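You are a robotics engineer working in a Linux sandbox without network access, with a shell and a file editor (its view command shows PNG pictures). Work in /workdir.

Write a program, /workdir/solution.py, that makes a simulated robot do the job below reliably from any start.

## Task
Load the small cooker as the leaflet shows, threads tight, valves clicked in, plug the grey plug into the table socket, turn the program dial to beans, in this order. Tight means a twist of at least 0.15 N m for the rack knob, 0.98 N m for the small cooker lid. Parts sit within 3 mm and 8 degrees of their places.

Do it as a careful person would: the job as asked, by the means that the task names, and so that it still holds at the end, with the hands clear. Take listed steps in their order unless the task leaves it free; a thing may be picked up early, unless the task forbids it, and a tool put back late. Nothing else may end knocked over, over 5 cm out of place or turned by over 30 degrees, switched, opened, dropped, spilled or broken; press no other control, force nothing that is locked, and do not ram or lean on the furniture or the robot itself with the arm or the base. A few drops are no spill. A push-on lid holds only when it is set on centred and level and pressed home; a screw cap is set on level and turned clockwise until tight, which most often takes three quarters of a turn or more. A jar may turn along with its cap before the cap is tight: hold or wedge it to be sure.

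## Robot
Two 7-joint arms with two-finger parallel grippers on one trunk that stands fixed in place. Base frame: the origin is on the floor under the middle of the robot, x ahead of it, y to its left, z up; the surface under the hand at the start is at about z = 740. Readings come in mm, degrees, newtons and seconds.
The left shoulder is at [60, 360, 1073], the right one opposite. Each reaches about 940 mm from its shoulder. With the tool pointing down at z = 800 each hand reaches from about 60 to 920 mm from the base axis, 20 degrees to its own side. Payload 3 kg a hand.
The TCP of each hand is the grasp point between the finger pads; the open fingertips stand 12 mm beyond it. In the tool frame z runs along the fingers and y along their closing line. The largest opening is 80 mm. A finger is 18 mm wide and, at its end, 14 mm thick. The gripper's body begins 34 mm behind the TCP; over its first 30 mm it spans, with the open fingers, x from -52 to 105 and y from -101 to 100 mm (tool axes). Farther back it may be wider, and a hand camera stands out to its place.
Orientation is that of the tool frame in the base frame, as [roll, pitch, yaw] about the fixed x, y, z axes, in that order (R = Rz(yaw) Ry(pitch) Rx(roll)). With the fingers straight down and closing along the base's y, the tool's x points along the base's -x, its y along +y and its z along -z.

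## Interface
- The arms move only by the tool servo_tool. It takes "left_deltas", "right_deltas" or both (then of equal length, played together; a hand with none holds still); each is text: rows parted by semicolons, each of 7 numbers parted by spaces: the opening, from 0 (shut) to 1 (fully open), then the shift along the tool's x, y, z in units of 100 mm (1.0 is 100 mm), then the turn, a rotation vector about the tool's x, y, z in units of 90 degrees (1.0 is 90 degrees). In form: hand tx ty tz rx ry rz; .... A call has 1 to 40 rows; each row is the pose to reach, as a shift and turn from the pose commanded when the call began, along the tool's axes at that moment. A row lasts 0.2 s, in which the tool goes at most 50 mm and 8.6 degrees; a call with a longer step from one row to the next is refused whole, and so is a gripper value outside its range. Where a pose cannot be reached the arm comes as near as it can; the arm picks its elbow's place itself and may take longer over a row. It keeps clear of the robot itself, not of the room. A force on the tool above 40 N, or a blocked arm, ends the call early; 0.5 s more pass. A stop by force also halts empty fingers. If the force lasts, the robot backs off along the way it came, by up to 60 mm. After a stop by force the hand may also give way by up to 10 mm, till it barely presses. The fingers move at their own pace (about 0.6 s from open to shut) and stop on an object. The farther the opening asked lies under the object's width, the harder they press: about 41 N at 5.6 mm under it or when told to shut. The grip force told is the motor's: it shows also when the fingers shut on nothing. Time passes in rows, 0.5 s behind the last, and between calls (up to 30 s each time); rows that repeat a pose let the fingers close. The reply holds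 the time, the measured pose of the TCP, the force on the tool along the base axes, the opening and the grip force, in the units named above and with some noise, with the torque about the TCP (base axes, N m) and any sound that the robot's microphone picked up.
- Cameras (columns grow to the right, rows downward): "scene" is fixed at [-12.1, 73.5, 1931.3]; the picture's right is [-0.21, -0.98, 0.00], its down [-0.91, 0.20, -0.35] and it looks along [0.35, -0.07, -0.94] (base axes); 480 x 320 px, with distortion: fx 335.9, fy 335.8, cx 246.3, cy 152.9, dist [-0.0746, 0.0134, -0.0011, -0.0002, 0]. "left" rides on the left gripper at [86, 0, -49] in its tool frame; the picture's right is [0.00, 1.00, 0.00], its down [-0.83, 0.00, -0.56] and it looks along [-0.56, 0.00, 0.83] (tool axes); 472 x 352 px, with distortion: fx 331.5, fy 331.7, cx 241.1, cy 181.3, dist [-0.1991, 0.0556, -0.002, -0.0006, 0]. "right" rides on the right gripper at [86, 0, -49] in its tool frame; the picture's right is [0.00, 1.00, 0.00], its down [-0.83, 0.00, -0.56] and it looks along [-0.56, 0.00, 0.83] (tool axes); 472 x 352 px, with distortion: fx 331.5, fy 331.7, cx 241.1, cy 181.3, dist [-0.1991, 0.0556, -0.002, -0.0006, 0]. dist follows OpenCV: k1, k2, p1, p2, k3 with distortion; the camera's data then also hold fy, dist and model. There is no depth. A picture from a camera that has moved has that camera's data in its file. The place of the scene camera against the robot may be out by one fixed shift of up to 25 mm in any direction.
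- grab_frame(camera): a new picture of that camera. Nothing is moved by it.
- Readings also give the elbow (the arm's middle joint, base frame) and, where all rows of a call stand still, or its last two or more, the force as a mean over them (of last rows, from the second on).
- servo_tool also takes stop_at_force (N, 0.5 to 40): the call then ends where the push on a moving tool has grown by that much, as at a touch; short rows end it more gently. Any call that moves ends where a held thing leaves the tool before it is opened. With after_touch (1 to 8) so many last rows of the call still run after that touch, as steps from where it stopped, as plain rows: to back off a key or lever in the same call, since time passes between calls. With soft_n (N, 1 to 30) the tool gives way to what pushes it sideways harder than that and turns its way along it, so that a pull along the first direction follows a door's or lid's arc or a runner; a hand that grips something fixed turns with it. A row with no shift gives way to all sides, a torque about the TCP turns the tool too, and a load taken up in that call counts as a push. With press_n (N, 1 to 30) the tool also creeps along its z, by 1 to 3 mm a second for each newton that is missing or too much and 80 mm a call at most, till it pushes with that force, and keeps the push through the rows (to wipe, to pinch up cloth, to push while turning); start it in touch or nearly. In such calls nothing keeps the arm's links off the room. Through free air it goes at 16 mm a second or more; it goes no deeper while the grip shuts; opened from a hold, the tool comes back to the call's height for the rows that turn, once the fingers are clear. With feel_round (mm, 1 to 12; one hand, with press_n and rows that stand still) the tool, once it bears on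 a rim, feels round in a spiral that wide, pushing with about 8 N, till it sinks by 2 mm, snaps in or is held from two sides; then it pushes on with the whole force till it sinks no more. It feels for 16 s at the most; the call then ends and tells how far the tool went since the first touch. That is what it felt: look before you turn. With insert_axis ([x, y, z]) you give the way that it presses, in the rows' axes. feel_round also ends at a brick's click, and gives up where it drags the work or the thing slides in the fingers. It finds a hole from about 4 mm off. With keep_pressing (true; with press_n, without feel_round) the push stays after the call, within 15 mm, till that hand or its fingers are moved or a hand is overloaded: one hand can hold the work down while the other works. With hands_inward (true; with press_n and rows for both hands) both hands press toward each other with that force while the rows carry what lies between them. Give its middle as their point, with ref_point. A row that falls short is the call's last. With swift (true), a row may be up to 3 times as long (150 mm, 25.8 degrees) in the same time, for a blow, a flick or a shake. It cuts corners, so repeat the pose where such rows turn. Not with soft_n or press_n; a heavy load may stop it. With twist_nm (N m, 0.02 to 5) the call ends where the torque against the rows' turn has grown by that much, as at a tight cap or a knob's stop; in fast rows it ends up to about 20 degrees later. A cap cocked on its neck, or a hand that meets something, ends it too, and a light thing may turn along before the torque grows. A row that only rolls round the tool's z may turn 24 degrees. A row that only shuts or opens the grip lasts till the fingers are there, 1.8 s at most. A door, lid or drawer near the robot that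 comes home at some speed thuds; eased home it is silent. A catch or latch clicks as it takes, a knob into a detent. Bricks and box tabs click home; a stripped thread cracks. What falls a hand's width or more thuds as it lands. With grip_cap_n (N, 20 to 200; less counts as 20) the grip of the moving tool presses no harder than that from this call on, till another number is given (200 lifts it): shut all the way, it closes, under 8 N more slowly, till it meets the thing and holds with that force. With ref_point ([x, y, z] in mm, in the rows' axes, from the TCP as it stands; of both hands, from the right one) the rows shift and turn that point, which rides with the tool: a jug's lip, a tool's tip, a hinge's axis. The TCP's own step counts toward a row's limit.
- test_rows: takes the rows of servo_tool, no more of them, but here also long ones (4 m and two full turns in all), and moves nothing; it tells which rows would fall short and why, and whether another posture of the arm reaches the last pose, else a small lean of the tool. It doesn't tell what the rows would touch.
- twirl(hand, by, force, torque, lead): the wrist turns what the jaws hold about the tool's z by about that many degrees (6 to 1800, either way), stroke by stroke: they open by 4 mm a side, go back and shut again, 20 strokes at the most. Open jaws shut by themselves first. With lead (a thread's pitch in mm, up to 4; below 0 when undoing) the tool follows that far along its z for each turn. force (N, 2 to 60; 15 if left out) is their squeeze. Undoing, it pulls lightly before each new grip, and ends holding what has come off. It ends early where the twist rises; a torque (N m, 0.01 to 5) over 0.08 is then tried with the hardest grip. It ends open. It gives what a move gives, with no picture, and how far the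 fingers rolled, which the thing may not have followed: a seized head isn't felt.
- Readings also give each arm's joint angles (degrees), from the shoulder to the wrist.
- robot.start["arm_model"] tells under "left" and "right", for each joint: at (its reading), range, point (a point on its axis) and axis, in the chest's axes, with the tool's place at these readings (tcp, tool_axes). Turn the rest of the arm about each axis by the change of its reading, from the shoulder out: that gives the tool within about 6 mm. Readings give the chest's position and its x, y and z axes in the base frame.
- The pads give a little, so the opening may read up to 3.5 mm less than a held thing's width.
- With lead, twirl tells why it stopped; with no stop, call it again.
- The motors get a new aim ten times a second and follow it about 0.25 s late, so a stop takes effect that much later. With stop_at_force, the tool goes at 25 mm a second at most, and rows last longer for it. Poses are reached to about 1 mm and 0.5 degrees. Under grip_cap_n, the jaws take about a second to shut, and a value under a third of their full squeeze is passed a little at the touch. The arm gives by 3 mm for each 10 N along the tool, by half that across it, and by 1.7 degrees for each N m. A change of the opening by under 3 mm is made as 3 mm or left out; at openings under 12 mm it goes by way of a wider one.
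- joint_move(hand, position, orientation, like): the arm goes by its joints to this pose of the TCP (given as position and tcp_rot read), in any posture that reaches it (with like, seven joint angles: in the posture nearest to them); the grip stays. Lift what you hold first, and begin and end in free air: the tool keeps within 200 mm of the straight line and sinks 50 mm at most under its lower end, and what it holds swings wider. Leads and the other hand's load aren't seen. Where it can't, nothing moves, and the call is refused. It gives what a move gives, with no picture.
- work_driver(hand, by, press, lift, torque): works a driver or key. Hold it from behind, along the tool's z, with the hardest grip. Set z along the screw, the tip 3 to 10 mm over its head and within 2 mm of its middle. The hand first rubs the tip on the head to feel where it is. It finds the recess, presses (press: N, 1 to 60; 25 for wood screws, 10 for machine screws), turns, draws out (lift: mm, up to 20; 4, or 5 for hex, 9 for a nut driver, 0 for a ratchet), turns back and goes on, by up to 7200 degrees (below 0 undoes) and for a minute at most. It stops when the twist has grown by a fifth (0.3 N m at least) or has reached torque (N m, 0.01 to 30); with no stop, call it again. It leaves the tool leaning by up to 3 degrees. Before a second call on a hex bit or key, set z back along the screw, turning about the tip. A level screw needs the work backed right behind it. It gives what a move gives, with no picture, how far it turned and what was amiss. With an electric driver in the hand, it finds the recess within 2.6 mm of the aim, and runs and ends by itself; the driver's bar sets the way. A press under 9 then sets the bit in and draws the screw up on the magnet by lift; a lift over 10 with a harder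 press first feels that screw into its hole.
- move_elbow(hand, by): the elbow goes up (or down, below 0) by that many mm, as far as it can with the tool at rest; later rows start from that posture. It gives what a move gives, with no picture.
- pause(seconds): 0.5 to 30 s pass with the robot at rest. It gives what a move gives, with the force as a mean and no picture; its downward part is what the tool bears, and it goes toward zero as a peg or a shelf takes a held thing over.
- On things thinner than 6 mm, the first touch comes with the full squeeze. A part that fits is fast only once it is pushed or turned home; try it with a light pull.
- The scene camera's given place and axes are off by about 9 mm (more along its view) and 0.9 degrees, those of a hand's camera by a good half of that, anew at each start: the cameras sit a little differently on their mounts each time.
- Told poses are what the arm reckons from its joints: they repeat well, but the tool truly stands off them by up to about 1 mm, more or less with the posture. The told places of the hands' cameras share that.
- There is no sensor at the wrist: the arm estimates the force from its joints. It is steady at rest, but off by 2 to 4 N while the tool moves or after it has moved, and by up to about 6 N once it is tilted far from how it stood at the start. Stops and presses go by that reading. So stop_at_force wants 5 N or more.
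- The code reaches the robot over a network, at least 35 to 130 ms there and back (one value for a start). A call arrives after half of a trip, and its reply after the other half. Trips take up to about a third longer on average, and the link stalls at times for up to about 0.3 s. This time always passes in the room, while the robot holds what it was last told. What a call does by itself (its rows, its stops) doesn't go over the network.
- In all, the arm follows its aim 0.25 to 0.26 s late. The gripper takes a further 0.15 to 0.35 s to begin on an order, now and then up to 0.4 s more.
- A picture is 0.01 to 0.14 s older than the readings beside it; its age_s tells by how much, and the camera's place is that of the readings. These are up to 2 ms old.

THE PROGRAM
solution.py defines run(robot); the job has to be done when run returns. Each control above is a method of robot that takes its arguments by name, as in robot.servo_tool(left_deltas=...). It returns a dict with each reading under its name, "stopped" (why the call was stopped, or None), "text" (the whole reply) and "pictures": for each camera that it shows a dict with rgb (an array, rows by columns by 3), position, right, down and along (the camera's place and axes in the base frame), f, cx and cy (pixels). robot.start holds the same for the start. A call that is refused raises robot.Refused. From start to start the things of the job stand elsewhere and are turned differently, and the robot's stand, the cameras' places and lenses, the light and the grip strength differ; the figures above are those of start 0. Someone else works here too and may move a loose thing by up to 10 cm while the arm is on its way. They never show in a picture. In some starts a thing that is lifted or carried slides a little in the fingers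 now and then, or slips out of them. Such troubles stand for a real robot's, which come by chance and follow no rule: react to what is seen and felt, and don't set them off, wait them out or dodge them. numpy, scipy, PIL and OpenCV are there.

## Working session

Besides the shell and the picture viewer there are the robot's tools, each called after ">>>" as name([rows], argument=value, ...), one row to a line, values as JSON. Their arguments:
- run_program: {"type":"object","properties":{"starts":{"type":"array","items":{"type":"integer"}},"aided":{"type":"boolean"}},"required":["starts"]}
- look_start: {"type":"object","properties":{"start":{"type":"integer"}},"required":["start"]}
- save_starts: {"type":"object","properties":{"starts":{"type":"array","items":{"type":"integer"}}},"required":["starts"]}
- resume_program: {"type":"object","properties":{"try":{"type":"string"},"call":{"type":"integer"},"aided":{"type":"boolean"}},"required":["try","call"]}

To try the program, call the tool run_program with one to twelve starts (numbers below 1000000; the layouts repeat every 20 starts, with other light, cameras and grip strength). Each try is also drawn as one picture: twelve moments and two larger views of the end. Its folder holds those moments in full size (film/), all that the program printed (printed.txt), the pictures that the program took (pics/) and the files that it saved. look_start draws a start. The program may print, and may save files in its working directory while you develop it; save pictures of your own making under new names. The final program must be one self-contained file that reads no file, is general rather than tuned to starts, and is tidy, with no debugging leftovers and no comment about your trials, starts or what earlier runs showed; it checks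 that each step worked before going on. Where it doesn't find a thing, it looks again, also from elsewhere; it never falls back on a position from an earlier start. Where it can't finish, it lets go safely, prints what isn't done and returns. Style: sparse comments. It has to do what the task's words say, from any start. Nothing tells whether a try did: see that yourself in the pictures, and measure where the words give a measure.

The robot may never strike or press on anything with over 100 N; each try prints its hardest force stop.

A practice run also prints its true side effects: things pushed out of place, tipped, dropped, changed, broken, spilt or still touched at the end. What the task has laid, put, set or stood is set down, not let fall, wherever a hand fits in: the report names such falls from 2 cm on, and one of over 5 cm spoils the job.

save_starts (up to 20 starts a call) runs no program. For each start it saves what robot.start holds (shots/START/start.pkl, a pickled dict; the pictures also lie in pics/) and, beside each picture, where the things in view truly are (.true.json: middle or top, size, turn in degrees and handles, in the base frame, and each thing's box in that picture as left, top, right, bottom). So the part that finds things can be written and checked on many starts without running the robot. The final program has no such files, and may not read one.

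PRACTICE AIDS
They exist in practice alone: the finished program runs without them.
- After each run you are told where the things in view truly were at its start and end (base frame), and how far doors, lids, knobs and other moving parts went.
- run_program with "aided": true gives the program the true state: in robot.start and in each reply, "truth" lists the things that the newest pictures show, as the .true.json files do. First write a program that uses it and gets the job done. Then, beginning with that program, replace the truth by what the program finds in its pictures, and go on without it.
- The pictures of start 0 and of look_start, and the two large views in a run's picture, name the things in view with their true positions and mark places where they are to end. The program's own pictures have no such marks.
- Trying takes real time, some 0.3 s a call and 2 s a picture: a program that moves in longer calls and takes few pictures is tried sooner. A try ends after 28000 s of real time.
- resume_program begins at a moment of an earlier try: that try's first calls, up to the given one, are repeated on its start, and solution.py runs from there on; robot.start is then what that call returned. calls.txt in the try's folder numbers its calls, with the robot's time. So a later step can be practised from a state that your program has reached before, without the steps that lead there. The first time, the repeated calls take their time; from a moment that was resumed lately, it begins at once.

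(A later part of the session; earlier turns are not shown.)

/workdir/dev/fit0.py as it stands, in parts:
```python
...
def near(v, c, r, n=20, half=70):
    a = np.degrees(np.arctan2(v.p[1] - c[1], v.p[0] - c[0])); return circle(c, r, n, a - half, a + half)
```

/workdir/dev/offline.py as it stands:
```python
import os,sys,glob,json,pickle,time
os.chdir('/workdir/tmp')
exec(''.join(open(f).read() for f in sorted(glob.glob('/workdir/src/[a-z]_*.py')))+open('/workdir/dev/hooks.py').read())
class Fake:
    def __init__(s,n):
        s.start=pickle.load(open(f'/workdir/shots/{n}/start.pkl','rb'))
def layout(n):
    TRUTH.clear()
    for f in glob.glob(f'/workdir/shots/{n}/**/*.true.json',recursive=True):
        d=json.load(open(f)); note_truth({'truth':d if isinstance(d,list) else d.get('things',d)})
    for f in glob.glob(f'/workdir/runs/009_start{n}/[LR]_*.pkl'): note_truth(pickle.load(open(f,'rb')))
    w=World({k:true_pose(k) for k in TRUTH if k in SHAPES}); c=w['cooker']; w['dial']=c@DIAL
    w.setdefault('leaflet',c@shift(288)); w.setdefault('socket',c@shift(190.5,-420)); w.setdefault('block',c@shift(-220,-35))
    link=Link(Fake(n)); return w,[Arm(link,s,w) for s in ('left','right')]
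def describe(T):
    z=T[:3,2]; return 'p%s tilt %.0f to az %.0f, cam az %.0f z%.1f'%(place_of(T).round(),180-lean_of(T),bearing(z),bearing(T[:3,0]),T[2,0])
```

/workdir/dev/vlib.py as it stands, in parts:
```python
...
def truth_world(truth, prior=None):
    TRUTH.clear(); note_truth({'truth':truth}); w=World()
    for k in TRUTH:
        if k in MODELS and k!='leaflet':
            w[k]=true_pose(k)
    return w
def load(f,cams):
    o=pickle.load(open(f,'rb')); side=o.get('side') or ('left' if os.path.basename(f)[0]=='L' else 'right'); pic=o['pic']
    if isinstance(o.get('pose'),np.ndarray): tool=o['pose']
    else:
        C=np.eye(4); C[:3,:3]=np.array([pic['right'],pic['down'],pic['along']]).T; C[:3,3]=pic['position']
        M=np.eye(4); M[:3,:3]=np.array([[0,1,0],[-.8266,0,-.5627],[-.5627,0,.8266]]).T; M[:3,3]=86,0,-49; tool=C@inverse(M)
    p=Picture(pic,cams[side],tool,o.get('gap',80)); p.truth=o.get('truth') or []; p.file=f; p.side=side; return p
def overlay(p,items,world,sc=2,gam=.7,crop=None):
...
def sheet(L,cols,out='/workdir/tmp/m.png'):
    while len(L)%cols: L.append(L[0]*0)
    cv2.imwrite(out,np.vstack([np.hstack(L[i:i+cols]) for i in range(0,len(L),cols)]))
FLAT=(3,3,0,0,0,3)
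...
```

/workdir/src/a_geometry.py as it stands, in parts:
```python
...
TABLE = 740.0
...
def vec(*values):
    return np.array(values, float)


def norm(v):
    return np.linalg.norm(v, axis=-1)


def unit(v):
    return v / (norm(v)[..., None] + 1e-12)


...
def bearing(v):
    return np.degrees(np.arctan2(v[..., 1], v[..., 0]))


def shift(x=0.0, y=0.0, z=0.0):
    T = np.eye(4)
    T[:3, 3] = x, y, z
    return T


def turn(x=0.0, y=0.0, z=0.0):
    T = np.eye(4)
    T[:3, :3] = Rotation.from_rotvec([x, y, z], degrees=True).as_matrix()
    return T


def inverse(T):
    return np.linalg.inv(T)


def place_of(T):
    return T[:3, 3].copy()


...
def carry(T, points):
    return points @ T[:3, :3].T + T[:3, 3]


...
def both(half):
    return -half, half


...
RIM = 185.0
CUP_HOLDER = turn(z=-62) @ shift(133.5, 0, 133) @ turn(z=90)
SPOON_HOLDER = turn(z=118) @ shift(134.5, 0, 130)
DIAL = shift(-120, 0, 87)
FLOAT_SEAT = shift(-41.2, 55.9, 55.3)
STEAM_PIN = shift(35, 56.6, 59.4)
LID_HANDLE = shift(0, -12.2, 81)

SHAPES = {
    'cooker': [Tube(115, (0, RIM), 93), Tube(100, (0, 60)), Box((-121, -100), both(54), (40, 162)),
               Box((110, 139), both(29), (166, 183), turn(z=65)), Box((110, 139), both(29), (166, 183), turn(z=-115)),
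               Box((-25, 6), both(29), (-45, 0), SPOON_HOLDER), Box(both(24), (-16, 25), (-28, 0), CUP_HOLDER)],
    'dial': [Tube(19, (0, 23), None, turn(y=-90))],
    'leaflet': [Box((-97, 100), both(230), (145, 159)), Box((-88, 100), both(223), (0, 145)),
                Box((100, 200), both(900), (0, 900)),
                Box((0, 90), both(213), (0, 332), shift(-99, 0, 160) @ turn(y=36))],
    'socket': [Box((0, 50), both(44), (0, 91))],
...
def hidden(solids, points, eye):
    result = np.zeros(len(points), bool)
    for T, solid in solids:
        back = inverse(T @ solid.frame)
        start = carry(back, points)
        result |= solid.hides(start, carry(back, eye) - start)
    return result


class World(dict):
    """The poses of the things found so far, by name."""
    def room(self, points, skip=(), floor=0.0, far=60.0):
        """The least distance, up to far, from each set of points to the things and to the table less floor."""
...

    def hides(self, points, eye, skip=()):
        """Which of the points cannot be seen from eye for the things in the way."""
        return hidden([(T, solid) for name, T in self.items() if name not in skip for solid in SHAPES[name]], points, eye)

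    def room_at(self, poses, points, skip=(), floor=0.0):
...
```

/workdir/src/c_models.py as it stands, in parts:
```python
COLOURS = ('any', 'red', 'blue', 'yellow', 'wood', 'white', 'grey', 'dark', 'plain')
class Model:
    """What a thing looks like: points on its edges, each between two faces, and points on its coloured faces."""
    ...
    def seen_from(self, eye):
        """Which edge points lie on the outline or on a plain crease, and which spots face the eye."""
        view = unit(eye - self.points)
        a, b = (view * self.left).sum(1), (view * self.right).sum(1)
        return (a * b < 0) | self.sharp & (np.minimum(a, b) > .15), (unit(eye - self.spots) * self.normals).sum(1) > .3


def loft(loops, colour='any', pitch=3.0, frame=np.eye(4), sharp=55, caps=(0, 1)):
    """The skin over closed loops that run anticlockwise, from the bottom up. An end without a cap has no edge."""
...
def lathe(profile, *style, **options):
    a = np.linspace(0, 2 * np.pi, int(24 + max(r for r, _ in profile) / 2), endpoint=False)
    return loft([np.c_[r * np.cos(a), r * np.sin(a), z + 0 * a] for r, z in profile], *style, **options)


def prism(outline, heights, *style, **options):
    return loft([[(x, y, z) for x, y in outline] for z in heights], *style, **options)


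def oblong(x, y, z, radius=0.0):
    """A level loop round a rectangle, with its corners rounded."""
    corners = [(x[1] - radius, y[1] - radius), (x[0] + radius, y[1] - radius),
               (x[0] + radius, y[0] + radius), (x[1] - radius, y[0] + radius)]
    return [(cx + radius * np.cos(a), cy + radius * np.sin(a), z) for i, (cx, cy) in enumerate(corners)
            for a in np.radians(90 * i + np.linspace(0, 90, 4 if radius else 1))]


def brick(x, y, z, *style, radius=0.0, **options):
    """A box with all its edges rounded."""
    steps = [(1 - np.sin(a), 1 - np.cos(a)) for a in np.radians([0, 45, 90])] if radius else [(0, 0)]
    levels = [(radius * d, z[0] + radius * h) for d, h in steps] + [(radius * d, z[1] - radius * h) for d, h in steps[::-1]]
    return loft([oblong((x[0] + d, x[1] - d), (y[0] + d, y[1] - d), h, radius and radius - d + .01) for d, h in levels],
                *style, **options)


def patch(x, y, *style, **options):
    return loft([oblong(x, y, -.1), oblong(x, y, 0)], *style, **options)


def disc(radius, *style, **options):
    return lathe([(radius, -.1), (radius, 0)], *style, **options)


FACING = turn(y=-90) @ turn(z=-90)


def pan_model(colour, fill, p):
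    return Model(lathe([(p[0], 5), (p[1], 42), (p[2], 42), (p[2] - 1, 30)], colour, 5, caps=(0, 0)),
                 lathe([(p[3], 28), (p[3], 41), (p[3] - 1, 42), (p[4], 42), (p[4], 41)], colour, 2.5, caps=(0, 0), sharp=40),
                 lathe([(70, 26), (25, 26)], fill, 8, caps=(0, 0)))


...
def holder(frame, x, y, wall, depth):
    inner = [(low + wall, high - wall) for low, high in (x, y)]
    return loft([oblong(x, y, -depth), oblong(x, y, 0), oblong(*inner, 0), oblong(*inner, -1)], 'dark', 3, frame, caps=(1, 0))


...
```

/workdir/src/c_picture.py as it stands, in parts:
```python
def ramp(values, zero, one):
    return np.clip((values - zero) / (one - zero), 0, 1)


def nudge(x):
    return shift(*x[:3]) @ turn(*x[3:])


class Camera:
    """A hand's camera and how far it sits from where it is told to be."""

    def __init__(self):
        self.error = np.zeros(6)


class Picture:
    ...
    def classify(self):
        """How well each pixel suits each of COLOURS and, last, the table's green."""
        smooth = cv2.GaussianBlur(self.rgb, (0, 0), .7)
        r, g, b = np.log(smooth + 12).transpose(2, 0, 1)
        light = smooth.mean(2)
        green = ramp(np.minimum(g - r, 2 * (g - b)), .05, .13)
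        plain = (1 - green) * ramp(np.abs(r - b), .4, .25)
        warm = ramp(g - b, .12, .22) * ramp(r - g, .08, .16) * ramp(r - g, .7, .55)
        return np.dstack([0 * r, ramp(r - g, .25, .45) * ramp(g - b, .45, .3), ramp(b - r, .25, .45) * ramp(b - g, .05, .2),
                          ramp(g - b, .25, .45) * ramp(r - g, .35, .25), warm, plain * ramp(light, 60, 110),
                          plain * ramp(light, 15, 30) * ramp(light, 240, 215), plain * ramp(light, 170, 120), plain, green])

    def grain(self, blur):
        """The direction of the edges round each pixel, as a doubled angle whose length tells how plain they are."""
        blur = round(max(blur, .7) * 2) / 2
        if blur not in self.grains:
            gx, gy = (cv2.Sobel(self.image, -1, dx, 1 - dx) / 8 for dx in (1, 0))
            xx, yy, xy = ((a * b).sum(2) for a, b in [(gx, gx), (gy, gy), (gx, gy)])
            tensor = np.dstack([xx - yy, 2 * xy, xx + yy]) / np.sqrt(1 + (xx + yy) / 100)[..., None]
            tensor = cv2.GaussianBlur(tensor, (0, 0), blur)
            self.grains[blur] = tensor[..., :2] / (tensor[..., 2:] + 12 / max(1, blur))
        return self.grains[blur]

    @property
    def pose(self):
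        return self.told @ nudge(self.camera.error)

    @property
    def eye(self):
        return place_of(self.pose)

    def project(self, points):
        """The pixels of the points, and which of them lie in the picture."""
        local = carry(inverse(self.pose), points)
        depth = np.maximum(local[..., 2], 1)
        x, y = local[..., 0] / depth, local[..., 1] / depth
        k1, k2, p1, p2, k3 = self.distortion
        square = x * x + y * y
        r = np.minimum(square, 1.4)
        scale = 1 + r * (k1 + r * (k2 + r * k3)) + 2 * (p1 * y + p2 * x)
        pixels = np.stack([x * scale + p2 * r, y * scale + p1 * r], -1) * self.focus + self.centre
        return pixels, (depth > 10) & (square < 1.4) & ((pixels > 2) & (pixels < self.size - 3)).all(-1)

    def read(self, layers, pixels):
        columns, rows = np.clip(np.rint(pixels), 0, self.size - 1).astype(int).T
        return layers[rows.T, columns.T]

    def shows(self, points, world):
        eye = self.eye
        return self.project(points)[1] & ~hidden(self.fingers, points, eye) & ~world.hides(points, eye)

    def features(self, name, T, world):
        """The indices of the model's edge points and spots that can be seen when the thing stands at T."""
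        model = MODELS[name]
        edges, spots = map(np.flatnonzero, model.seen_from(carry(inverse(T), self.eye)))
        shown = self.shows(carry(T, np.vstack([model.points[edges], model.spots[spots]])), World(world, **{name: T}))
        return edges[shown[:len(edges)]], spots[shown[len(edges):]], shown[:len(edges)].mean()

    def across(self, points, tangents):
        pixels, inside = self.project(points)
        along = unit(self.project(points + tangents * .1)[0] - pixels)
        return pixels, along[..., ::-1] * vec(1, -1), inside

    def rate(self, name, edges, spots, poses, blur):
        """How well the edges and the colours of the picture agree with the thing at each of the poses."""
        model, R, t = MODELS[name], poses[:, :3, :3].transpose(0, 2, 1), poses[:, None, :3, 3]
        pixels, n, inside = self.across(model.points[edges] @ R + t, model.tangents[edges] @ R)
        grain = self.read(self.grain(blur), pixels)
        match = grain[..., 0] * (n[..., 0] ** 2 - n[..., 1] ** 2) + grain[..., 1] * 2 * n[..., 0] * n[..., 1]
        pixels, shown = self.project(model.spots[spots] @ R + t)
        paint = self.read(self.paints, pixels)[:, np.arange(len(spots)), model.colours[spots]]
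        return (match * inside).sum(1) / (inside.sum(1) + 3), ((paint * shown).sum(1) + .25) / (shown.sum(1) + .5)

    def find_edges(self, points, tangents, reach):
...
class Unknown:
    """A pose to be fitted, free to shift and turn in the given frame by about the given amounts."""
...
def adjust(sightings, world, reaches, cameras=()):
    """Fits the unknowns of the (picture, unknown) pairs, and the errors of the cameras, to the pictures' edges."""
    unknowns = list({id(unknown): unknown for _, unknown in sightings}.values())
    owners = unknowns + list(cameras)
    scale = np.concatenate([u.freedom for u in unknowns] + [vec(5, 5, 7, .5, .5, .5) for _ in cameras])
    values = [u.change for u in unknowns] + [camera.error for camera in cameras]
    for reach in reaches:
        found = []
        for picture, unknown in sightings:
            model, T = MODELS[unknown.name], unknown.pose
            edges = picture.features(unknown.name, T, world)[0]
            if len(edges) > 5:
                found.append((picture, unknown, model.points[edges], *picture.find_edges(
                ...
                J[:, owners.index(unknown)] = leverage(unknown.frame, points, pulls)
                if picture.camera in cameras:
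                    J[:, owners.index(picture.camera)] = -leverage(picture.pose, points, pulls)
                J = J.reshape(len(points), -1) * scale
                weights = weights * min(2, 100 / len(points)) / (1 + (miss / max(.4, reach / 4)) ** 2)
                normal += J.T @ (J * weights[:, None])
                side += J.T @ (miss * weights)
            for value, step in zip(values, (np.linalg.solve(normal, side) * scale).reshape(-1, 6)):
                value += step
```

View /workdir/tmp/m.png

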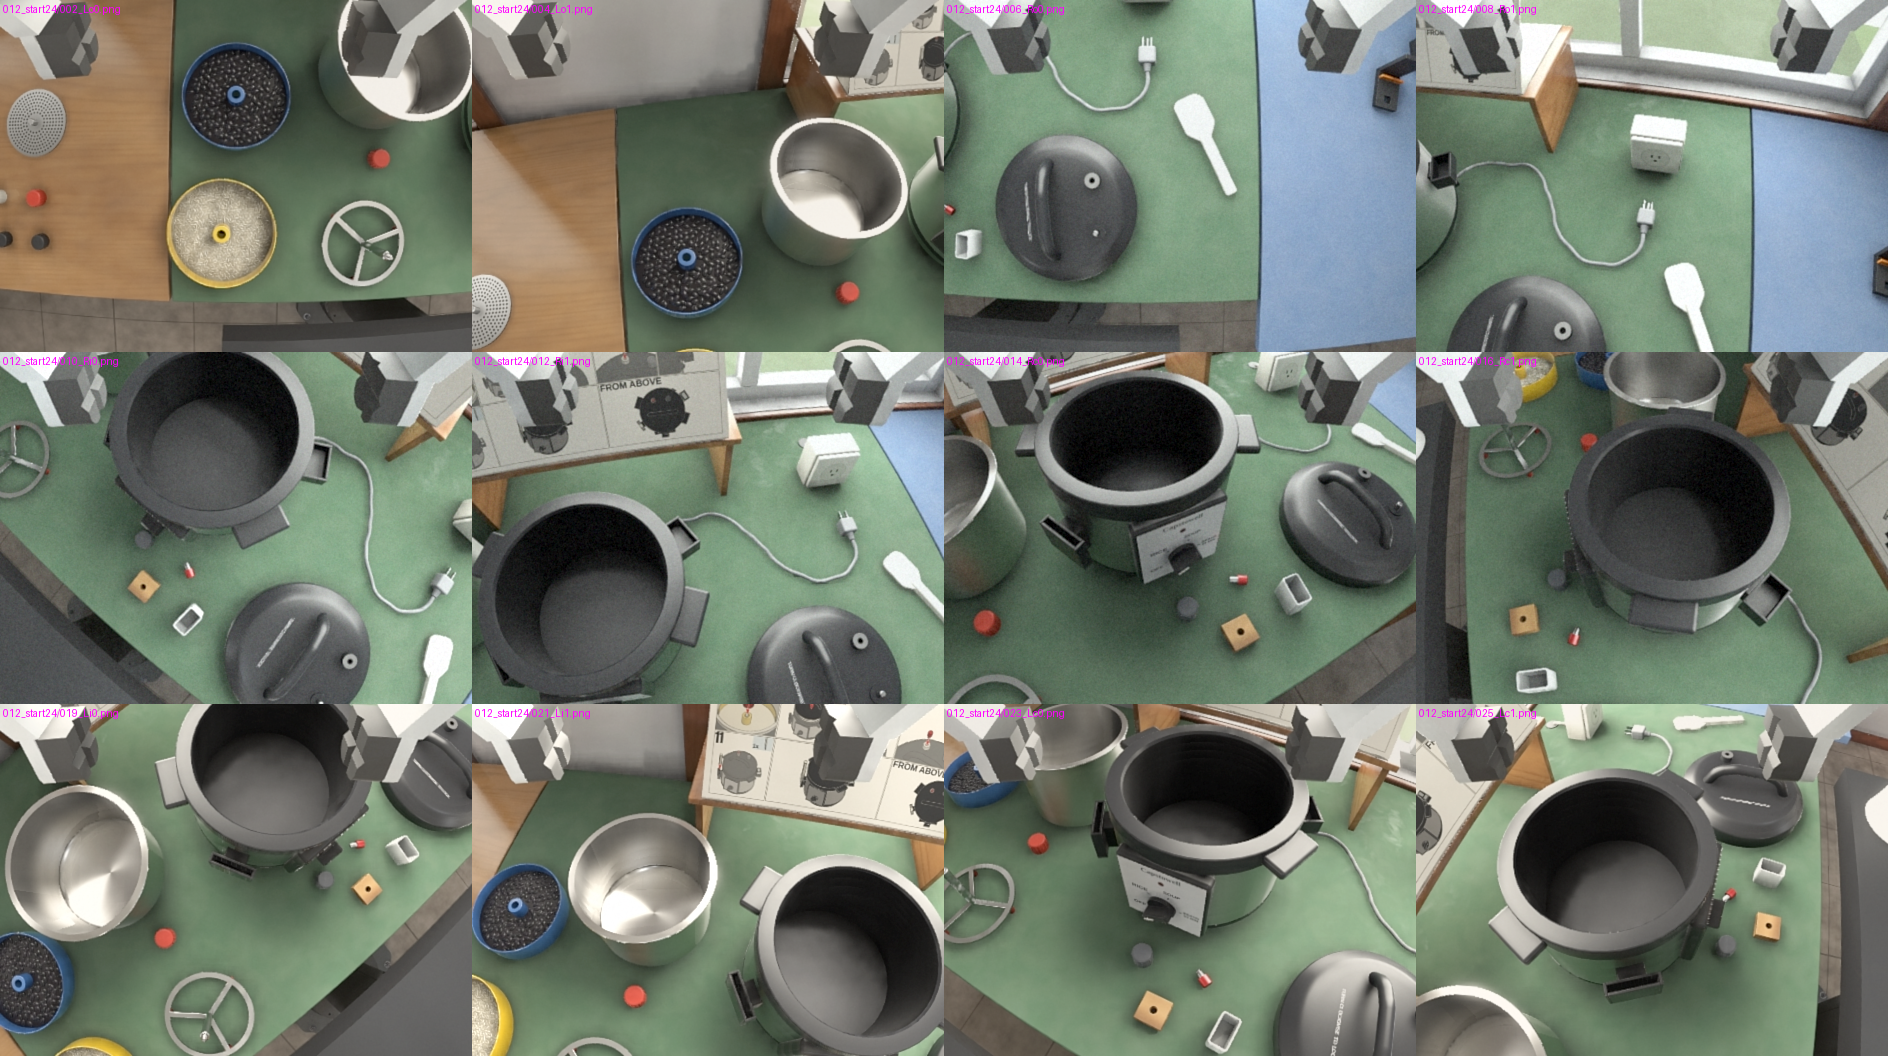

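```bash
cd /workdir && cp -r src tmp/src_011 && python - <<'E'
s=open('src/c_models.py').read()
head=s[:s.index("def pan_model")]
head=head.replace('''def prism(outline, heights, *style, **options):
    return loft([[(x, y, z) for x, y in outline] for z in heights], *style, **options)


''','').replace("FACING = turn(y=-90) @ turn(z=-90)\n\n\n","")
tail='''def holder(frame, x, y, depth):
    inner = both(x - 2), both(y - 2)
    return loft([oblong(both(x), both(y), -depth), oblong(both(x), both(y), 0), oblong(*inner, 0), oblong(*inner, -1)],
                'dark', 3, frame, caps=(1, 0))


def pan(colour, filling):
    return Model(lathe([(79.4, 5), (81.9, 42), (80.1, 42), (79.1, 30)], colour, 5, caps=OPEN),
                 lathe([(13.6, 28), (13.6, 41), (12.6, 42), (6.4, 42), (6.4, 41)], colour, 2.5, caps=OPEN, sharp=40),
                 lathe([(70, 26), (25, 26)], filling, 8, caps=OPEN))


def cap(colour, radius, height):
    return Model(lathe([(radius - .5, 0), (radius, .5), (radius, height - 2.6), (radius - .8, height - .8),
                        (radius - 2.6, height)], colour, 2))


OPEN = (0, 0)
FACING = turn(y=-90) @ turn(z=-90)
MODELS = {
    'cooker': Model(
        lathe([(114.4, 160), (114.4, 184.8), (97.1, 184.8), (94, 177)], 'dark', 6, caps=OPEN),
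        *[brick((116, 138.4), both(26.2), (167.2, 177.3), 'dark', 4, frame=turn(z=a), radius=2) for a in (65, -115)],
        patch(both(50.4), (43, 156), 'plain', 5, shift(-119.2) @ FACING),
        holder(SPOON_HOLDER, 4.8, 29, 47.4), holder(CUP_HOLDER, 23.2, 13.8, 22.7)),
    'dial': Model(brick(both(4.7), both(17.5), (8, 22), 'dark', 2, frame=FACING, radius=1.5),
                  patch(both(1.8), (1.9, 16.1), 'white', .8, FACING @ shift(z=22.2))),
    'leaflet': Model(patch(both(213), (0, 332), 'plain', 10, LEAFLET @ FACING)),
    'socket': Model(
        patch(both(42), (5.8, 88), 'white', 4, FACING), disc(25.6, 'any', 4, FACING @ shift(0, 46.4)),
        *[patch((x - 1.4, x + 1.4), (46.7, 54.1), 'any', 1, FACING) for x in both(6.2)],
        disc(2.4, 'any', 1, FACING @ shift(0, 38.4))),
    'block': Model(brick(both(18), both(18), (0, 15.5), 'wood', 2.5), disc(3.9, 'any', 2, shift(z=15.5))),
    'pot': Model(lathe([(99, 138.4), (100.1, 138.9), (100.1, 139.6), (91, 139.6), (91, 134)], 'plain', 6, caps=OPEN),
                 lathe([(93.4, 15), (93.4, 125)], 'any', 8, caps=OPEN)),
    'rack': Model(
        lathe([(69.4, 15.2), (70.4, 15.2), (70.4, 15.5), (61.6, 15.5), (61.6, 15.2), (62.6, 15.2)], 'plain', 5, caps=OPEN),
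        *[brick((14, 58), both(4.2), (15.2, 15.5), 'plain', 4, frame=turn(z=a)) for a in (0, 120, 240)],
        lathe([(5.8, 25), (5.8, 96.8), (3.1, 96.8)], 'any', 3, caps=OPEN), lathe([(3.1, 99), (3.1, 110)], 'any', 1.5)),
    'bean pan': pan('blue', 'dark'),
    'rice pan': pan('yellow', 'any'),
    'knob': cap('red', 15.3, 22),
    'lid': Model(
        lathe([(111.4, 0), (114.4, 0), (114.8, 24), (110.8, 31), (100, 40), (60, 46)], 'dark', 6),
        lathe([(11.3, -10), (11.3, 0), (3.5, 0), (3.5, -1)], 'plain', 1.2, FLOAT_SEAT, caps=OPEN),
        lathe([(4, -11), (4, 0)], 'any', 1.2, STEAM_PIN),
        lathe([(9.2, -38), (9.2, 38)], 'any', 5, LID_HANDLE @ turn(y=90), caps=OPEN)),
    'steam valve': cap('grey', 13.5, 24),
    'float valve': Model(lathe([(2.2, 0), (2.9, .7), (2.9, 9.9)], 'plain', 1.2, caps=(1, 0)),
                         lathe([(6.5, 10.9), (6.5, 22.9), (5.8, 23.6)], 'red', 1.5)),
    'drip cup': Model(loft([oblong(both(x), both(y), z, radius) for x, y, z, radius in [
        (19.8, 11.8, 0, 1.8), (19.8, 11.3, 42.9, 1.8), (19.3, 10.9, 42.9, 1), (19.3, 10.9, 41, 1)]],
        'plain', 2.5, caps=(1, 0))),
    'spoon': Model(loft([oblong(both(x), both(y), z, 1.5) for x, y, z in [
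        (2, 13.2, 0), (2, 19.8, 3.5), (2, 25.4, 11), (2, 25.4, 54), (6.7, 8.8, 73.5), (6.7, 8.8, 168.6)]], 'white', 3)),
    'plug': Model(
        brick((-27.4, 0), both(13.4), (0, 24.2), 'plain', 2, radius=3.4),
        *[brick((2, 15.9), (y - .75, y + .75), (12.4, 21.2), 'any', 2.5) for y in both(6.4)],
        lathe([(2.3, 2), (2.3, 19.8)], 'any', 2, shift(z=4.1) @ turn(y=90)),
        lathe([(6, 28), (4.5, 39)], 'plain', 2, shift(z=12) @ turn(y=-90), caps=OPEN)),
}
'''
open('src/c_models.py','w').write(head+tail)
g=open('src/a_geometry.py').read()
g=g.replace('''CUP_HOLDER = turn(z=-62) @ shift(133.5, 0, 133) @ turn(z=90)
SPOON_HOLDER = turn(z=118) @ shift(134.5, 0, 130)
DIAL = shift(-120, 0, 87)
FLOAT_SEAT = shift(-41.2, 55.9, 55.3)
STEAM_PIN = shift(35, 56.6, 59.4)
LID_HANDLE = shift(0, -12.2, 81)
''','''CUP_HOLDER = turn(z=-62) @ shift(133.9, -.2, 134) @ turn(z=90)
SPOON_HOLDER = turn(z=118) @ shift(134.2, .3, 129.6)
DIAL = shift(-118.5, 0, 87)
FLOAT_SEAT = shift(-40.8, 55.5, 56.5)
STEAM_PIN = shift(35.3, 57, 59.8)
LID_HANDLE = shift(0, -11.8, 81.5)
LEAFLET = shift(-99, 0, 160) @ turn(y=36)
''').replace("shift(-99, 0, 160) @ turn(y=36))]","LEAFLET)]")
open('src/a_geometry.py','w').write(g)
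E
cat >> dev/vlib.py <<'E'

def survey_set(d):
    cams={'left':Camera(),'right':Camera()}
    P=[load(f,cams) for f in sorted(glob.glob(d+'/*_[LR][oic][01].pkl'))]; w=World()
    for p in P: w.update(truth_world(p.truth))
    w['leaflet']=w['cooker']@shift(288); w['dial']=w['cooker']@DIAL@turn(x=-120)
    return cams,P,w
SURVEYS=[d for d in sorted(glob.glob('/workdir/runs/01[23]_start*')) if len(glob.glob(d+'/*_L*.pkl'))>5]
E
cat > dev/v3.py <<'E'
# colour statistics of the model spots and of the table
exec(open('/workdir/dev/vlib.py').read())
from collections import defaultdict
C=defaultdict(list); out=[]
for d in SURVEYS:
    cams,P,w=survey_set(d); U={k:Unknown(k,T,FLAT) for k,T in w.items() if k not in('leaflet','dial')}
    S=[(p,u) for p in P for u in U.values() if p.features(u.name,u.pose,w)[2]>.4]
    adjust(S,w,(12,8,5,3,2),list(cams.values())); w.update({k:u.pose for k,u in U.items()})
    print(d[-7:],cams['left'].error,cams['right'].error); out.append((d,{k:c.error for k,c in cams.items()},dict(w)))
    for p in P:
        sm=cv2.GaussianBlur(p.rgb,(0,0),.7)
        for k in list(U)+['leaflet']:
            e,s,f=p.features(k,w[k],w); m=MODELS[k]
            if f<.5: continue
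            v=p.read(sm,p.project(carry(w[k],m.spots[s]))[0]); pa=p.read(p.paints,p.project(carry(w[k],m.spots[s]))[0])
            for c in set(m.colours[s]):
                i=m.colours[s]==c; C[k,COLOURS[c]].append(np.r_[np.median(v[i],0),pa[i,c].mean(),pa[i,-1].mean()])
        g=np.array([[x,y,TABLE] for x in range(260,800,20) for y in range(-500,480,20)],float); g=g[p.shows(g,w)&(w.room(g[:,None],floor=100)>8)]
        if len(g)>30:
            v=p.read(sm,p.project(g)[0]); pa=p.read(p.paints,p.project(g)[0]); C['table','green'].append(np.r_[np.median(v,0),pa[:,-1].mean(),np.percentile(pa[:,-1],10)])
pickle.dump(out,open('survey_fits.pkl','wb'))
for k,v in sorted(C.items()):
    v=np.array(v); l=np.log(v[:,:3]+12); q=lambda a:np.percentile(a,[0,5,50,95,100]).round(2).tolist()
    print('%-22s n%3d L%s r-g%s g-b%s fit%s'%('/'.join(k),len(v),np.percentile(v[:,:3].mean(1),[0,50,100]).round().astype(int).tolist(),q(l[:,0]-l[:,1])[::2],q(l[:,1]-l[:,2])[::2],q(v[:,3])[:3]))
E
export OMP_NUM_THREADS=1 OPENBLAS_NUM_THREADS=1; time python dev/v3.py
```

```text
start20 [-1.83 -1.59 -2.49  0.3  -0.28  0.41] [ 1.22  3.49  0.34  0.16 -0.11 -0.09]
start21 [ 1.04 -7.16 -2.15 -0.31 -0.11 -0.01] [-5.73 -1.41  3.21  0.39 -0.69 -0.47]
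start23 [ 0.91  0.28  3.27  0.31 -0.14  0.09] [ 3.82 -2.59 -1.67 -0.31  0.03 -0.1 ]
start24 [-4.77  2.65 -0.59 -0.42  0.44 -0.33] [ 2.59  0.54  1.58 -0.39 -1.    0.35]
start26 [ 5.92  1.27 -0.84  0.01  0.   -0.17] [-5.98  2.01 -1.97  0.55  0.1  -0.59]
start27 [3.97 6.   4.05 0.45 0.04 0.22] [ 4.02  2.4  -4.31 -0.1  -0.69 -0.06]
start29 [-3.84 -0.78 -2.17 -0.48 -0.18  0.21] [-0.75 -4.08  1.99 -0.13 -0.26 -0.1 ]
start31 [ 5.69  5.53 -1.48  0.11  0.18  0.02] [ 5.67 -2.17 -2.96 -0.31  0.09 -0.17]
start33 [ 1.24 -2.01 -5.45  0.09  0.19  0.06] [ -0.44  -0.95 -11.23  -0.22   0.49  -0.04]
start34 [-0.24  1.56 -4.08  0.48 -0.37  0.3 ] [ 1.93  2.64 -1.1   0.08 -0.47  0.14]
start35 [-1.93  3.56 -7.48  0.14  0.79 -0.12] [ 0.67 -0.7  -9.76 -0.4   0.21 -0.05]
start38 [-2.13  2.48  3.33  0.27  0.42  0.48] [-0.21 -1.11  0.66 -0.18 -0.11 -0.  ]
start39 [-5.57 -4.17  2.33  0.04 -0.02 -0.24] [-1.39 -1.54  3.7   0.02 -0.35 -0.26]
bean pan/blue          n 46 L[49, 66, 93] r-g[-0.49, -0.37, -0.2] g-b[-0.47, -0.34, -0.21] fit[0.66, 0.78, 0.93]
bean pan/dark          n 46 L[26, 44, 74] r-g[-0.03, 0.04, 0.15] g-b[-0.11, -0.01, 0.05] fit[0.93, 0.95, 1.0]
block/wood             n 81 L[100, 145, 193] r-g[0.17, 0.24, 0.34] g-b[0.2, 0.33, 0.43] fit[0.84, 0.91, 1.0]
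cooker/dark            n 86 L[37, 59, 111] r-g[-0.07, 0.0, 0.11] g-b[-0.09, -0.01, 0.07] fit[0.55, 0.63, 0.88]
cooker/plain           n 26 L[106, 160, 198] r-g[-0.06, 0.0, 0.09] g-b[-0.06, 0.01, 0.05] fit[0.99, 0.99, 1.0]
drip cup/plain         n 86 L[90, 152, 231] r-g[-0.1, -0.03, 0.07] g-b[-0.04, 0.03, 0.1] fit[0.67, 0.85, 1.0]
float valve/plain      n 81 L[84, 147, 224] r-g[-0.06, 0.03, 0.35] g-b[-0.04, 0.03, 0.09] fit[0.07, 0.74, 1.0]
float valve/red        n 83 L[51, 85, 152] r-g[0.57, 0.85, 1.16] g-b[-0.04, 0.05, 0.19] fit[0.66, 0.86, 1.0]
knob/red               n 74 L[64, 109, 153] r-g[0.52, 0.8, 1.03] g-b[0.03, 0.15, 0.22] fit[0.85, 0.97, 1.0]
lid/dark               n 81 L[36, 57, 125] r-g[-0.07, -0.01, 0.12] g-b[-0.1, -0.02, 0.06] fit[0.63, 0.69, 0.86]
lid/plain              n 80 L[58, 127, 247] r-g[-0.04, 0.01, 0.12] g-b[-0.07, 0.01, 0.07] fit[0.93, 1.0, 1.0]
plug/plain             n 64 L[77, 140, 221] r-g[-0.1, -0.03, 0.09] g-b[-0.06, -0.0, 0.08] fit[0.9, 0.93, 0.99]
pot/plain              n 57 L[101, 161, 254] r-g[-0.03, 0.03, 0.15] g-b[-0.04, 0.03, 0.09] fit[0.93, 0.98, 1.0]
rack/plain             n 77 L[80, 143, 231] r-g[-0.06, 0.0, 0.11] g-b[-0.04, 0.04, 0.1] fit[0.92, 0.97, 1.0]
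rice pan/yellow        n 25 L[87, 122, 160] r-g[0.09, 0.17, 0.23] g-b[0.43, 0.63, 1.26] fit[0.88, 0.89, 0.96]
socket/white           n 50 L[103, 137, 191] r-g[-0.07, -0.02, 0.1] g-b[-0.0, 0.06, 0.13] fit[0.76, 0.85, 0.99]
spoon/white            n 57 L[205, 245, 255] r-g[-0.03, -0.0, 0.05] g-b[-0.02, 0.0, 0.07] fit[0.97, 0.98, 0.99]
steam valve/grey       n 76 L[46, 88, 144] r-g[-0.11, -0.03, 0.07] g-b[-0.11, -0.01, 0.08] fit[0.66, 0.85, 0.97]
table/green            n156 L[55, 86, 150] r-g[-0.28, -0.21, -0.1] g-b[0.12, 0.21, 0.27] fit[0.6, 0.76, 0.94]
real	0m49.072s
user	0m48.371s
sys	0m0.347s
```

```bash
cd /workdir && python - <<'E'
s=open('src/c_picture.py').read()
a=s.index("        r, g, b = np.log(smooth"); b=s.index("    def grain(")
s=s[:a]+'''        r, g, b = np.log(smooth + 12).transpose(2, 0, 1)
        light, green, warm = smooth.mean(2), g - (r + b) / 2, r - b
        even = ramp(np.abs(warm), .4, .27)
        plain = even * ramp(np.abs(green), .14, .07)
        return np.dstack([0 * r, ramp(green, -.07, -.17) * ramp(warm, .25, .45), ramp(warm, -.25, -.4),
                          ramp(warm, .33, .48) * ramp(green, .05, .12),
                          ramp(warm, .25, .38) * ramp(np.abs(green - .04), .16, .1), plain * ramp(light, 60, 110),
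                          plain * ramp(light, 18, 32) * ramp(light, 215, 175), plain * ramp(light, 200, 140), plain,
                          even * ramp(green, .07, .13)])

'''+s[b:]
a=s.index("    def features("); b=s.index("    def across(")
s=s[:a]+'''    def facing(self, name, T):
        """The indices of the model's edge points and spots that the thing at T turns to the camera."""
        model, eye = MODELS[name], carry(inverse(T), self.eye)
        edges, spots = map(np.flatnonzero, model.seen_from(eye))
        free = ~World({name: np.eye(4)}).hides(np.vstack([model.points[edges], model.spots[spots]]), eye)
        return edges[free[:len(edges)]], spots[free[len(edges):]]

    def features(self, name, T, world):
        """Those of them that the picture shows, and what share of the edge points that is."""
        model = MODELS[name]
        if not self.project(carry(T, model.points[::7]))[1].any():
            return [], [], 0
        edges, spots = self.facing(name, T)
        shown = self.shows(carry(T, np.vstack([model.points[edges], model.spots[spots]])), world.without(name))
        return edges[shown[:len(edges)]], spots[shown[len(edges):]], shown[:len(edges)].sum() / max(1, len(edges))

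'''+s[b:]
s=s.replace('''        return (match * inside).sum(1) / (inside.sum(1) + 3), ((paint * shown).sum(1) + .25) / (shown.sum(1) + .5)
''','''        paint = ((paint * shown).sum(1) + .25) / (shown.sum(1) + .5)
        return (match * inside).sum(1) / (.8 * inside.sum(1) + .2 * len(edges) + 3) * paint
''')
s=s.replace('''class Camera:
    """A hand's camera and how far it sits from where it is told to be."""

    def __init__(self):
        self.error = np.zeros(6)
''','''class Camera:
    """A hand's camera and how far it sits from where it is told to be."""

    def __init__(self):
        self.error = np.zeros(6)
''')
s=s.replace('''    @property
    def pose(self):
        return self.told @ nudge(self.camera.error)

    @property
    def eye(self):
        return place_of(self.pose)
''','''    @property
    def pose(self):
        return self.told @ self.camera.offset

    @property
    def eye(self):
        return place_of(self.pose)

    def scale(self, place):
        """Pixels per mm at the place."""
        return self.focus[0] / norm(place - self.eye)
''').replace('''        self.error = np.zeros(6)
''','''        self.error, self.offset = np.zeros(6), np.eye(4)
''').replace('''                value += step
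''','''                value += step
            for camera in cameras:
                camera.offset = nudge(camera.error)
''')
open('src/c_picture.py','w').write(s)
g=open('src/a_geometry.py').read()
g=g.replace('''    def hides(self, points, eye, skip=()):
        """Which of the points cannot be seen from eye for the things in the way."""
        return hidden([(T, solid) for name, T in self.items() if name not in skip for solid in SHAPES[name]], points, eye)
''','''    def without(self, *names):
        return World({name: T for name, T in self.items() if name not in names})

    def hides(self, points, eye):
        """Which of the points cannot be seen from eye for the things in the way."""
        return hidden([(T, solid) for name, T in self.items() for solid in SHAPES[name]], points, eye)
''')
g=g.replace('''    result = np.zeros(len(points), bool)
    for T, solid in solids:
        back = inverse(T @ solid.frame)
        start = carry(back, points)
        result |= solid.hides(start, carry(back, eye) - start)
    return result
''','''    result, sight = np.zeros(len(points), bool), eye - points
    rays = unit(sight)
    for T, solid in solids:
        frame = T @ solid.frame
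        towards = eye - frame[:3, 3]
        if len(points) and towards @ towards - (rays @ towards).max() ** 2 < solid.radius ** 2:
            result |= solid.hides((points - frame[:3, 3]) @ frame[:3, :3], sight @ frame[:3, :3])
    return result
''')
open('src/a_geometry.py','w').write(g)
E
cat > src/c_sight.py <<'E'


class Habit:
    """How to look for a thing on the table: a ring on which its colour shows, the steps in place and heading
    that a search takes, and the ways it may rest."""

    def __init__(self, colour, radius, height, pitch, headings=(0,), rests=(np.eye(4),), spins=()):
        self.colour, self.ring = COLOURS.index(colour), ring(radius, height, 12 if radius else 1)
        self.pitch, self.headings, self.rests, self.spins = pitch, headings, rests, spins


def ring(radius, height, count):
    a = np.linspace(0, 2 * np.pi, count, endpoint=False)
    return np.c_[radius * np.cos(a), radius * np.sin(a), height + 0 * a]


def on_side(height, middle):
    return shift(z=height) @ turn(y=-90) @ shift(z=-middle)


HABITS = {
    'cooker': Habit('dark', 106, 185, 9, spins=range(0, 360, 5)),
    'leaflet': Habit('plain', 60, 260, 14, (-8, 0, 8)),
    'pot': Habit('plain', 95, 140, 8),
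    'lid': Habit('dark', 95, 40, 8, spins=range(0, 360, 5)),
    'bean pan': Habit('blue', 80, 38, 7),
    'rice pan': Habit('yellow', 80, 38, 7),
    'rack': Habit('plain', 66, 15, 6, spins=range(0, 120, 6)),
    'socket': Habit('white', 0, 47, 6, (-20, 0, 20)),
    'spoon': Habit('white', 0, 7, 7, range(0, 360, 9), [on_side(6.7, 60)]),
    'block': Habit('wood', 10, 15, 4, range(0, 90, 18)),
    'plug': Habit('plain', 6, 16, 4, range(0, 360, 20), [shift(14)]),
    'knob': Habit('red', 6, 14, 4),
    'drip cup': Habit('plain', 5, 26, 4, range(0, 180, 18)),
    'steam valve': Habit('grey', 6, 14, 4),
    'float valve': Habit('red', 0, 7, 3, range(0, 360, 24), [on_side(6.5, 17)]),
}
FLAT = (8, 8, 0, 0, 0, 10)
SURE = .3


def table_grid(pitch, near=None):
    low, high = (vec(150, -800), vec(1000, 800)) if near is None else (near[:2] - 135, near[:2] + 135)
    x, y = np.meshgrid(*(np.arange(a, b, pitch) for a, b in zip(low, high)))
    return np.c_[x.ravel(), y.ravel(), np.full(x.size, TABLE)]


def distinct(rated, count, apart):
    """The best rated poses that lie apart from each other."""
    chosen = []
    for _, T in sorted(rated, key=lambda pair: -pair[0]):
        if len(chosen) < count and all(norm(place_of(T) - place_of(other)) > apart for other in chosen):
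            chosen.append(T)
    return chosen


def scan(picture, name, world, near=None):
    """Rated poses at which the thing may rest on the table, by one picture."""
    habit, places = HABITS[name], table_grid(HABITS[name].pitch, near)
    pixels, inside = picture.project(places[:, None] + habit.ring)
    paint = picture.read(cv2.dilate(picture.paints[..., habit.colour], np.ones((3, 3))), pixels)
    places = places[(inside.mean(1) > .5) & ((paint * inside).sum(1) > .65 * inside.sum(1))]
    pixels, inside = picture.project(places[:, None] + ring(MODELS[name].size + 15, 0, 12))
    places = places[(picture.read(picture.paints[..., -1], pixels) * inside).sum(1) > 1.5]
    middles = places + habit.ring.mean(0)
    places = places[~world.hides(middles, picture.eye) & (world.room(middles[:, None], floor=60) > habit.ring[0, 0] - 5)]
    tiles, rated = np.floor(places[:, :2] / 110) @ vec(1, 100), []
    for tile, heading, rest in itertools.product(set(tiles), habit.headings, habit.rests):
        poses = np.tile(turn(z=heading) @ rest, ((tiles == tile).sum(), 1, 1))
        poses[:, :3, 3] += places[tiles == tile]
        typical = poses.mean(0)
        edges, spots = picture.facing(name, typical)
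        rates = picture.rate(name, edges[::len(edges) // 70 + 1], spots[::len(spots) // 20 + 1], poses,
                             habit.pitch * picture.scale(place_of(typical)) / 2.2)
        rated += [(rates[i], poses[i]) for i in np.argsort(-rates)[:3] if rates[i] > .05]
    return rated


def agreement(pictures, name, T, world, blur=0.0):
    """How well the pictures agree with the thing standing at T, blurred by so many mm; None if none shows it."""
    total = weights = 0
    for picture in pictures:
        edges, spots, share = picture.features(name, T, world)
        if share > .2:
            scale = picture.scale(place_of(T))
            total += share ** 2 * scale * picture.rate(name, edges, spots, T[None], blur * scale)[0]
            weights += share ** 2 * scale
    return total / weights if weights else None


def on_table(pictures, name, T, world):
    """Whether the table's green shows round the thing."""
    points = ring(MODELS[name].size + 12, TABLE, 24) + carry(T, MODELS[name].middle) * vec(1, 1, 0)
    green = [picture.read(picture.paints[..., -1], picture.project(points)[0])[picture.shows(points, World(world, **{name: T}))]
             for picture in pictures]
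    green = np.concatenate(green)
    return len(green) < 6 or green.mean() > .25


def fitted(pictures, name, T, world, reaches, freedom=FLAT, frame=None):
    unknown = Unknown(name, T, freedom, frame)
    adjust([(picture, unknown) for picture in pictures if picture.features(name, T, world)[2] > .2], world, reaches)
    return unknown.pose


def respun(pictures, name, T, world):
    """T turned to the heading that the pictures agree with best."""
    return max([T] + [T @ turn(z=a) for a in HABITS[name].spins if a],
               key=lambda other: agreement(pictures, name, other, world, 4) or 0)


def locate(pictures, name, world, near=None):
    """The rate and pose of the best match for the thing on the table."""
    world, habit = world.without(name), HABITS[name]
    poses = [T for picture in pictures for T in distinct(scan(picture, name, world, near), 3, 10)]
    rated = [(agreement(pictures, name, T, world, habit.pitch) or 0, T) for T in poses]
    best = 0, None
    for T in distinct(rated, 2 if habit.spins else 4, 10):
        T = fitted(pictures, name, T, world, (8, 4))
        if habit.spins:
            T = respun(pictures, name, T, world)
        T = fitted(pictures, name, T, world, (4, 2))
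        rate = agreement(pictures, name, T, world) or 0
        if rate > best[0] and on_table(pictures, name, T, world):
            best = rate, T
    return best
E
python - <<'E'
s=open('/workdir/src/c_picture.py').read()
s=s.replace('''    owners = unknowns + list(cameras)
''','''    if not unknowns:
        return
    owners = unknowns + list(cameras)
''')
open('/workdir/src/c_picture.py','w').write(s)
E
cat >> dev/vlib.py <<'E'
def calibrated(d):
    cams,P,w=survey_set(d)
    for dd,errs,ww in pickle.load(open('/workdir/tmp/survey_fits.pkl','rb')):
        if dd==d:
            for k in cams: cams[k].error=errs[k].copy(); cams[k].offset=nudge(errs[k])
            return cams,P,World(ww)
def err(name,T,R):
    if T is None: return np.array([999,0])
    m=MODELS[name].middle; sym={'rack':120,'block':90,'drip cup':180}.get(name,360); a=bearing((T@inverse(R))[:3,0])
    if name in('pot','bean pan','rice pan','knob','steam valve'): a=0; m=m*vec(0,0,1)
    if name in('rack','block','drip cup'): m=m*vec(0,0,1)
    return np.array([norm(carry(T,m)-carry(R,m)),(a+sym/2)%sym-sym/2])
E
cat > dev/v4.py <<'E'
exec(open('/workdir/dev/vlib.py').read())
for d in SURVEYS[int(sys.argv[1])::int(sys.argv[2])]:
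    cams,P,ref=calibrated(d); w=World(); line=''
    for name in HABITS:
        t=time.time(); rate,T=locate(P,name,w); e=err(name,T,ref[name])
        line+=' %s %.2f/%.0fs'%(name[:4],rate,time.time()-t)+(' [%.0fmm %.0fdeg true %.2f]'%(*e,agreement(P,name,ref[name],w) or 0) if e[0]>2 or abs(e[1])>5 else '')
        w[name]=ref[name]
        if name=='cooker': w['dial']=ref['dial']
    print(d[-2:],line,flush=True)
E
export OMP_NUM_THREADS=1 OPENBLAS_NUM_THREADS=1; python dev/v4.py 0 7 & python dev/v4.py 1 7; wait
```

```text
20  cook 0.00/0s [999mm 0deg true 0.59] leaf 0.84/2s [5mm -0deg true 0.74] pot 0.00/0s [999mm 0deg true 0.84] lid 0.00/0s [999mm 0deg true 0.69] bean 0.00/0s [999mm 0deg true 0.85] rice 0.00/0s [999mm 0deg true 0.81] rack 0.00/1s [999mm 0deg true 0.73] sock 0.47/2s spoo 0.89/10s bloc 0.73/2s plug 0.42/10s knob 0.83/1s drip 0.73/6s stea 0.61/2s floa 0.57/1s
21  cook 0.00/0s [999mm 0deg true 0.56] leaf 0.74/2s [10mm 0deg true 0.70] pot 0.00/0s [999mm 0deg true 0.83] lid 0.00/0s [999mm 0deg true 0.69] bean 0.00/0s [999mm 0deg true 0.82] rice 0.00/0s [999mm 0deg true 0.84] rack 0.00/1s [999mm 0deg true 0.68] sock 0.42/2s [1016mm 1deg true 0.43] spoo 0.88/9s bloc 0.75/2s plug 0.31/10s knob 0.77/1s drip 0.74/7s stea 0.61/2s floa 0.50/1s
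31  cook 0.00/0s [999mm 0deg true 0.68] leaf 0.77/2s [10mm 0deg true 0.69] pot 0.00/0s [999mm 0deg true 0.85] lid 0.00/0s [999mm 0deg true 0.73] bean 0.00/0s [999mm 0deg true 0.85] rice 0.00/0s [999mm 0deg true 0.81] rack 0.00/1s [999mm 0deg true 0.73] sock 0.54/2s spoo 0.90/11s bloc 0.75/2s plug 0.43/11s knob 0.83/1s drip 0.76/7s stea 0.63/2s floa 0.55/1s
33  cook 0.00/0s [999mm 0deg true 0.63] leaf 0.82/2s [4mm -0deg true 0.69] pot 0.00/0s [999mm 0deg true 0.83] lid 0.00/0s [999mm 0deg true 0.72] bean 0.00/0s [999mm 0deg true 0.82] rice 0.00/0s [999mm 0deg true 0.84] rack 0.00/1s [999mm 0deg true 0.68] sock 0.55/2s spoo 0.90/11s bloc 0.73/2s plug 0.44/11s knob 0.80/1s drip 0.75/7s stea 0.61/2s floa 0.51/1s
```

```bash
cd /workdir && sed -i 's/(world.room(middles\[:, None\], floor=60) > habit.ring\[0, 0\] - 5)\]/(world.room(middles[:, None], floor=1000, far=99) > .6 * habit.ring[0, 0])]/' src/c_sight.py && cat > dev/v5.py <<'E'
exec(open('/workdir/dev/vlib.py').read())
L=[]
for d in SURVEYS[1:2]:
    cams,P,ref=calibrated(d)
    w=World({k:ref[k] for k in ('cooker','leaflet','pot','lid','bean pan','rice pan','rack')}); r,T=locate(P,'socket',w); print(r,place_of(T))
    for name,T in [('socket',T),('socket',ref['socket']),('plug',ref['plug'])]:
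        for p in [p for p in P if p.features(name,T,ref)[2]>.3][:4]:
            L.append(overlay(p,[(name,T)],ref,4,.8,(300,300))); e,s,f=p.features(name,T,ref); print(name,p.file[-7:],f,p.rate(name,e,s,T[None],0))
for f in sorted(glob.glob('/workdir/runs/011_start2/*plug*.pkl')+glob.glob('/workdir/runs/009_start2/R_sock.pkl')):
    im=cv2.imread(f[:-3]+'png')[::-1,::-1]; L.append(cv2.resize(im[:300,86:386],(300,300)))
sheet(L,6)
E
python dev/v5.py
```

```text
0.4205046248171463 [229.54 442.01 740.  ]
socket Lo0.pkl 1.0 [0.42]
socket Ro1.pkl 1.0 [0.5]
socket Ri1.pkl 1.0 [0.39]
socket Lc1.pkl 0.6759776536312849 [0.34]
plug Ro0.pkl 1.0 [0.31]
plug Ro1.pkl 1.0 [0.31]
plug Ri0.pkl 1.0 [0.35]
plug Ri1.pkl 1.0 [0.29]
```

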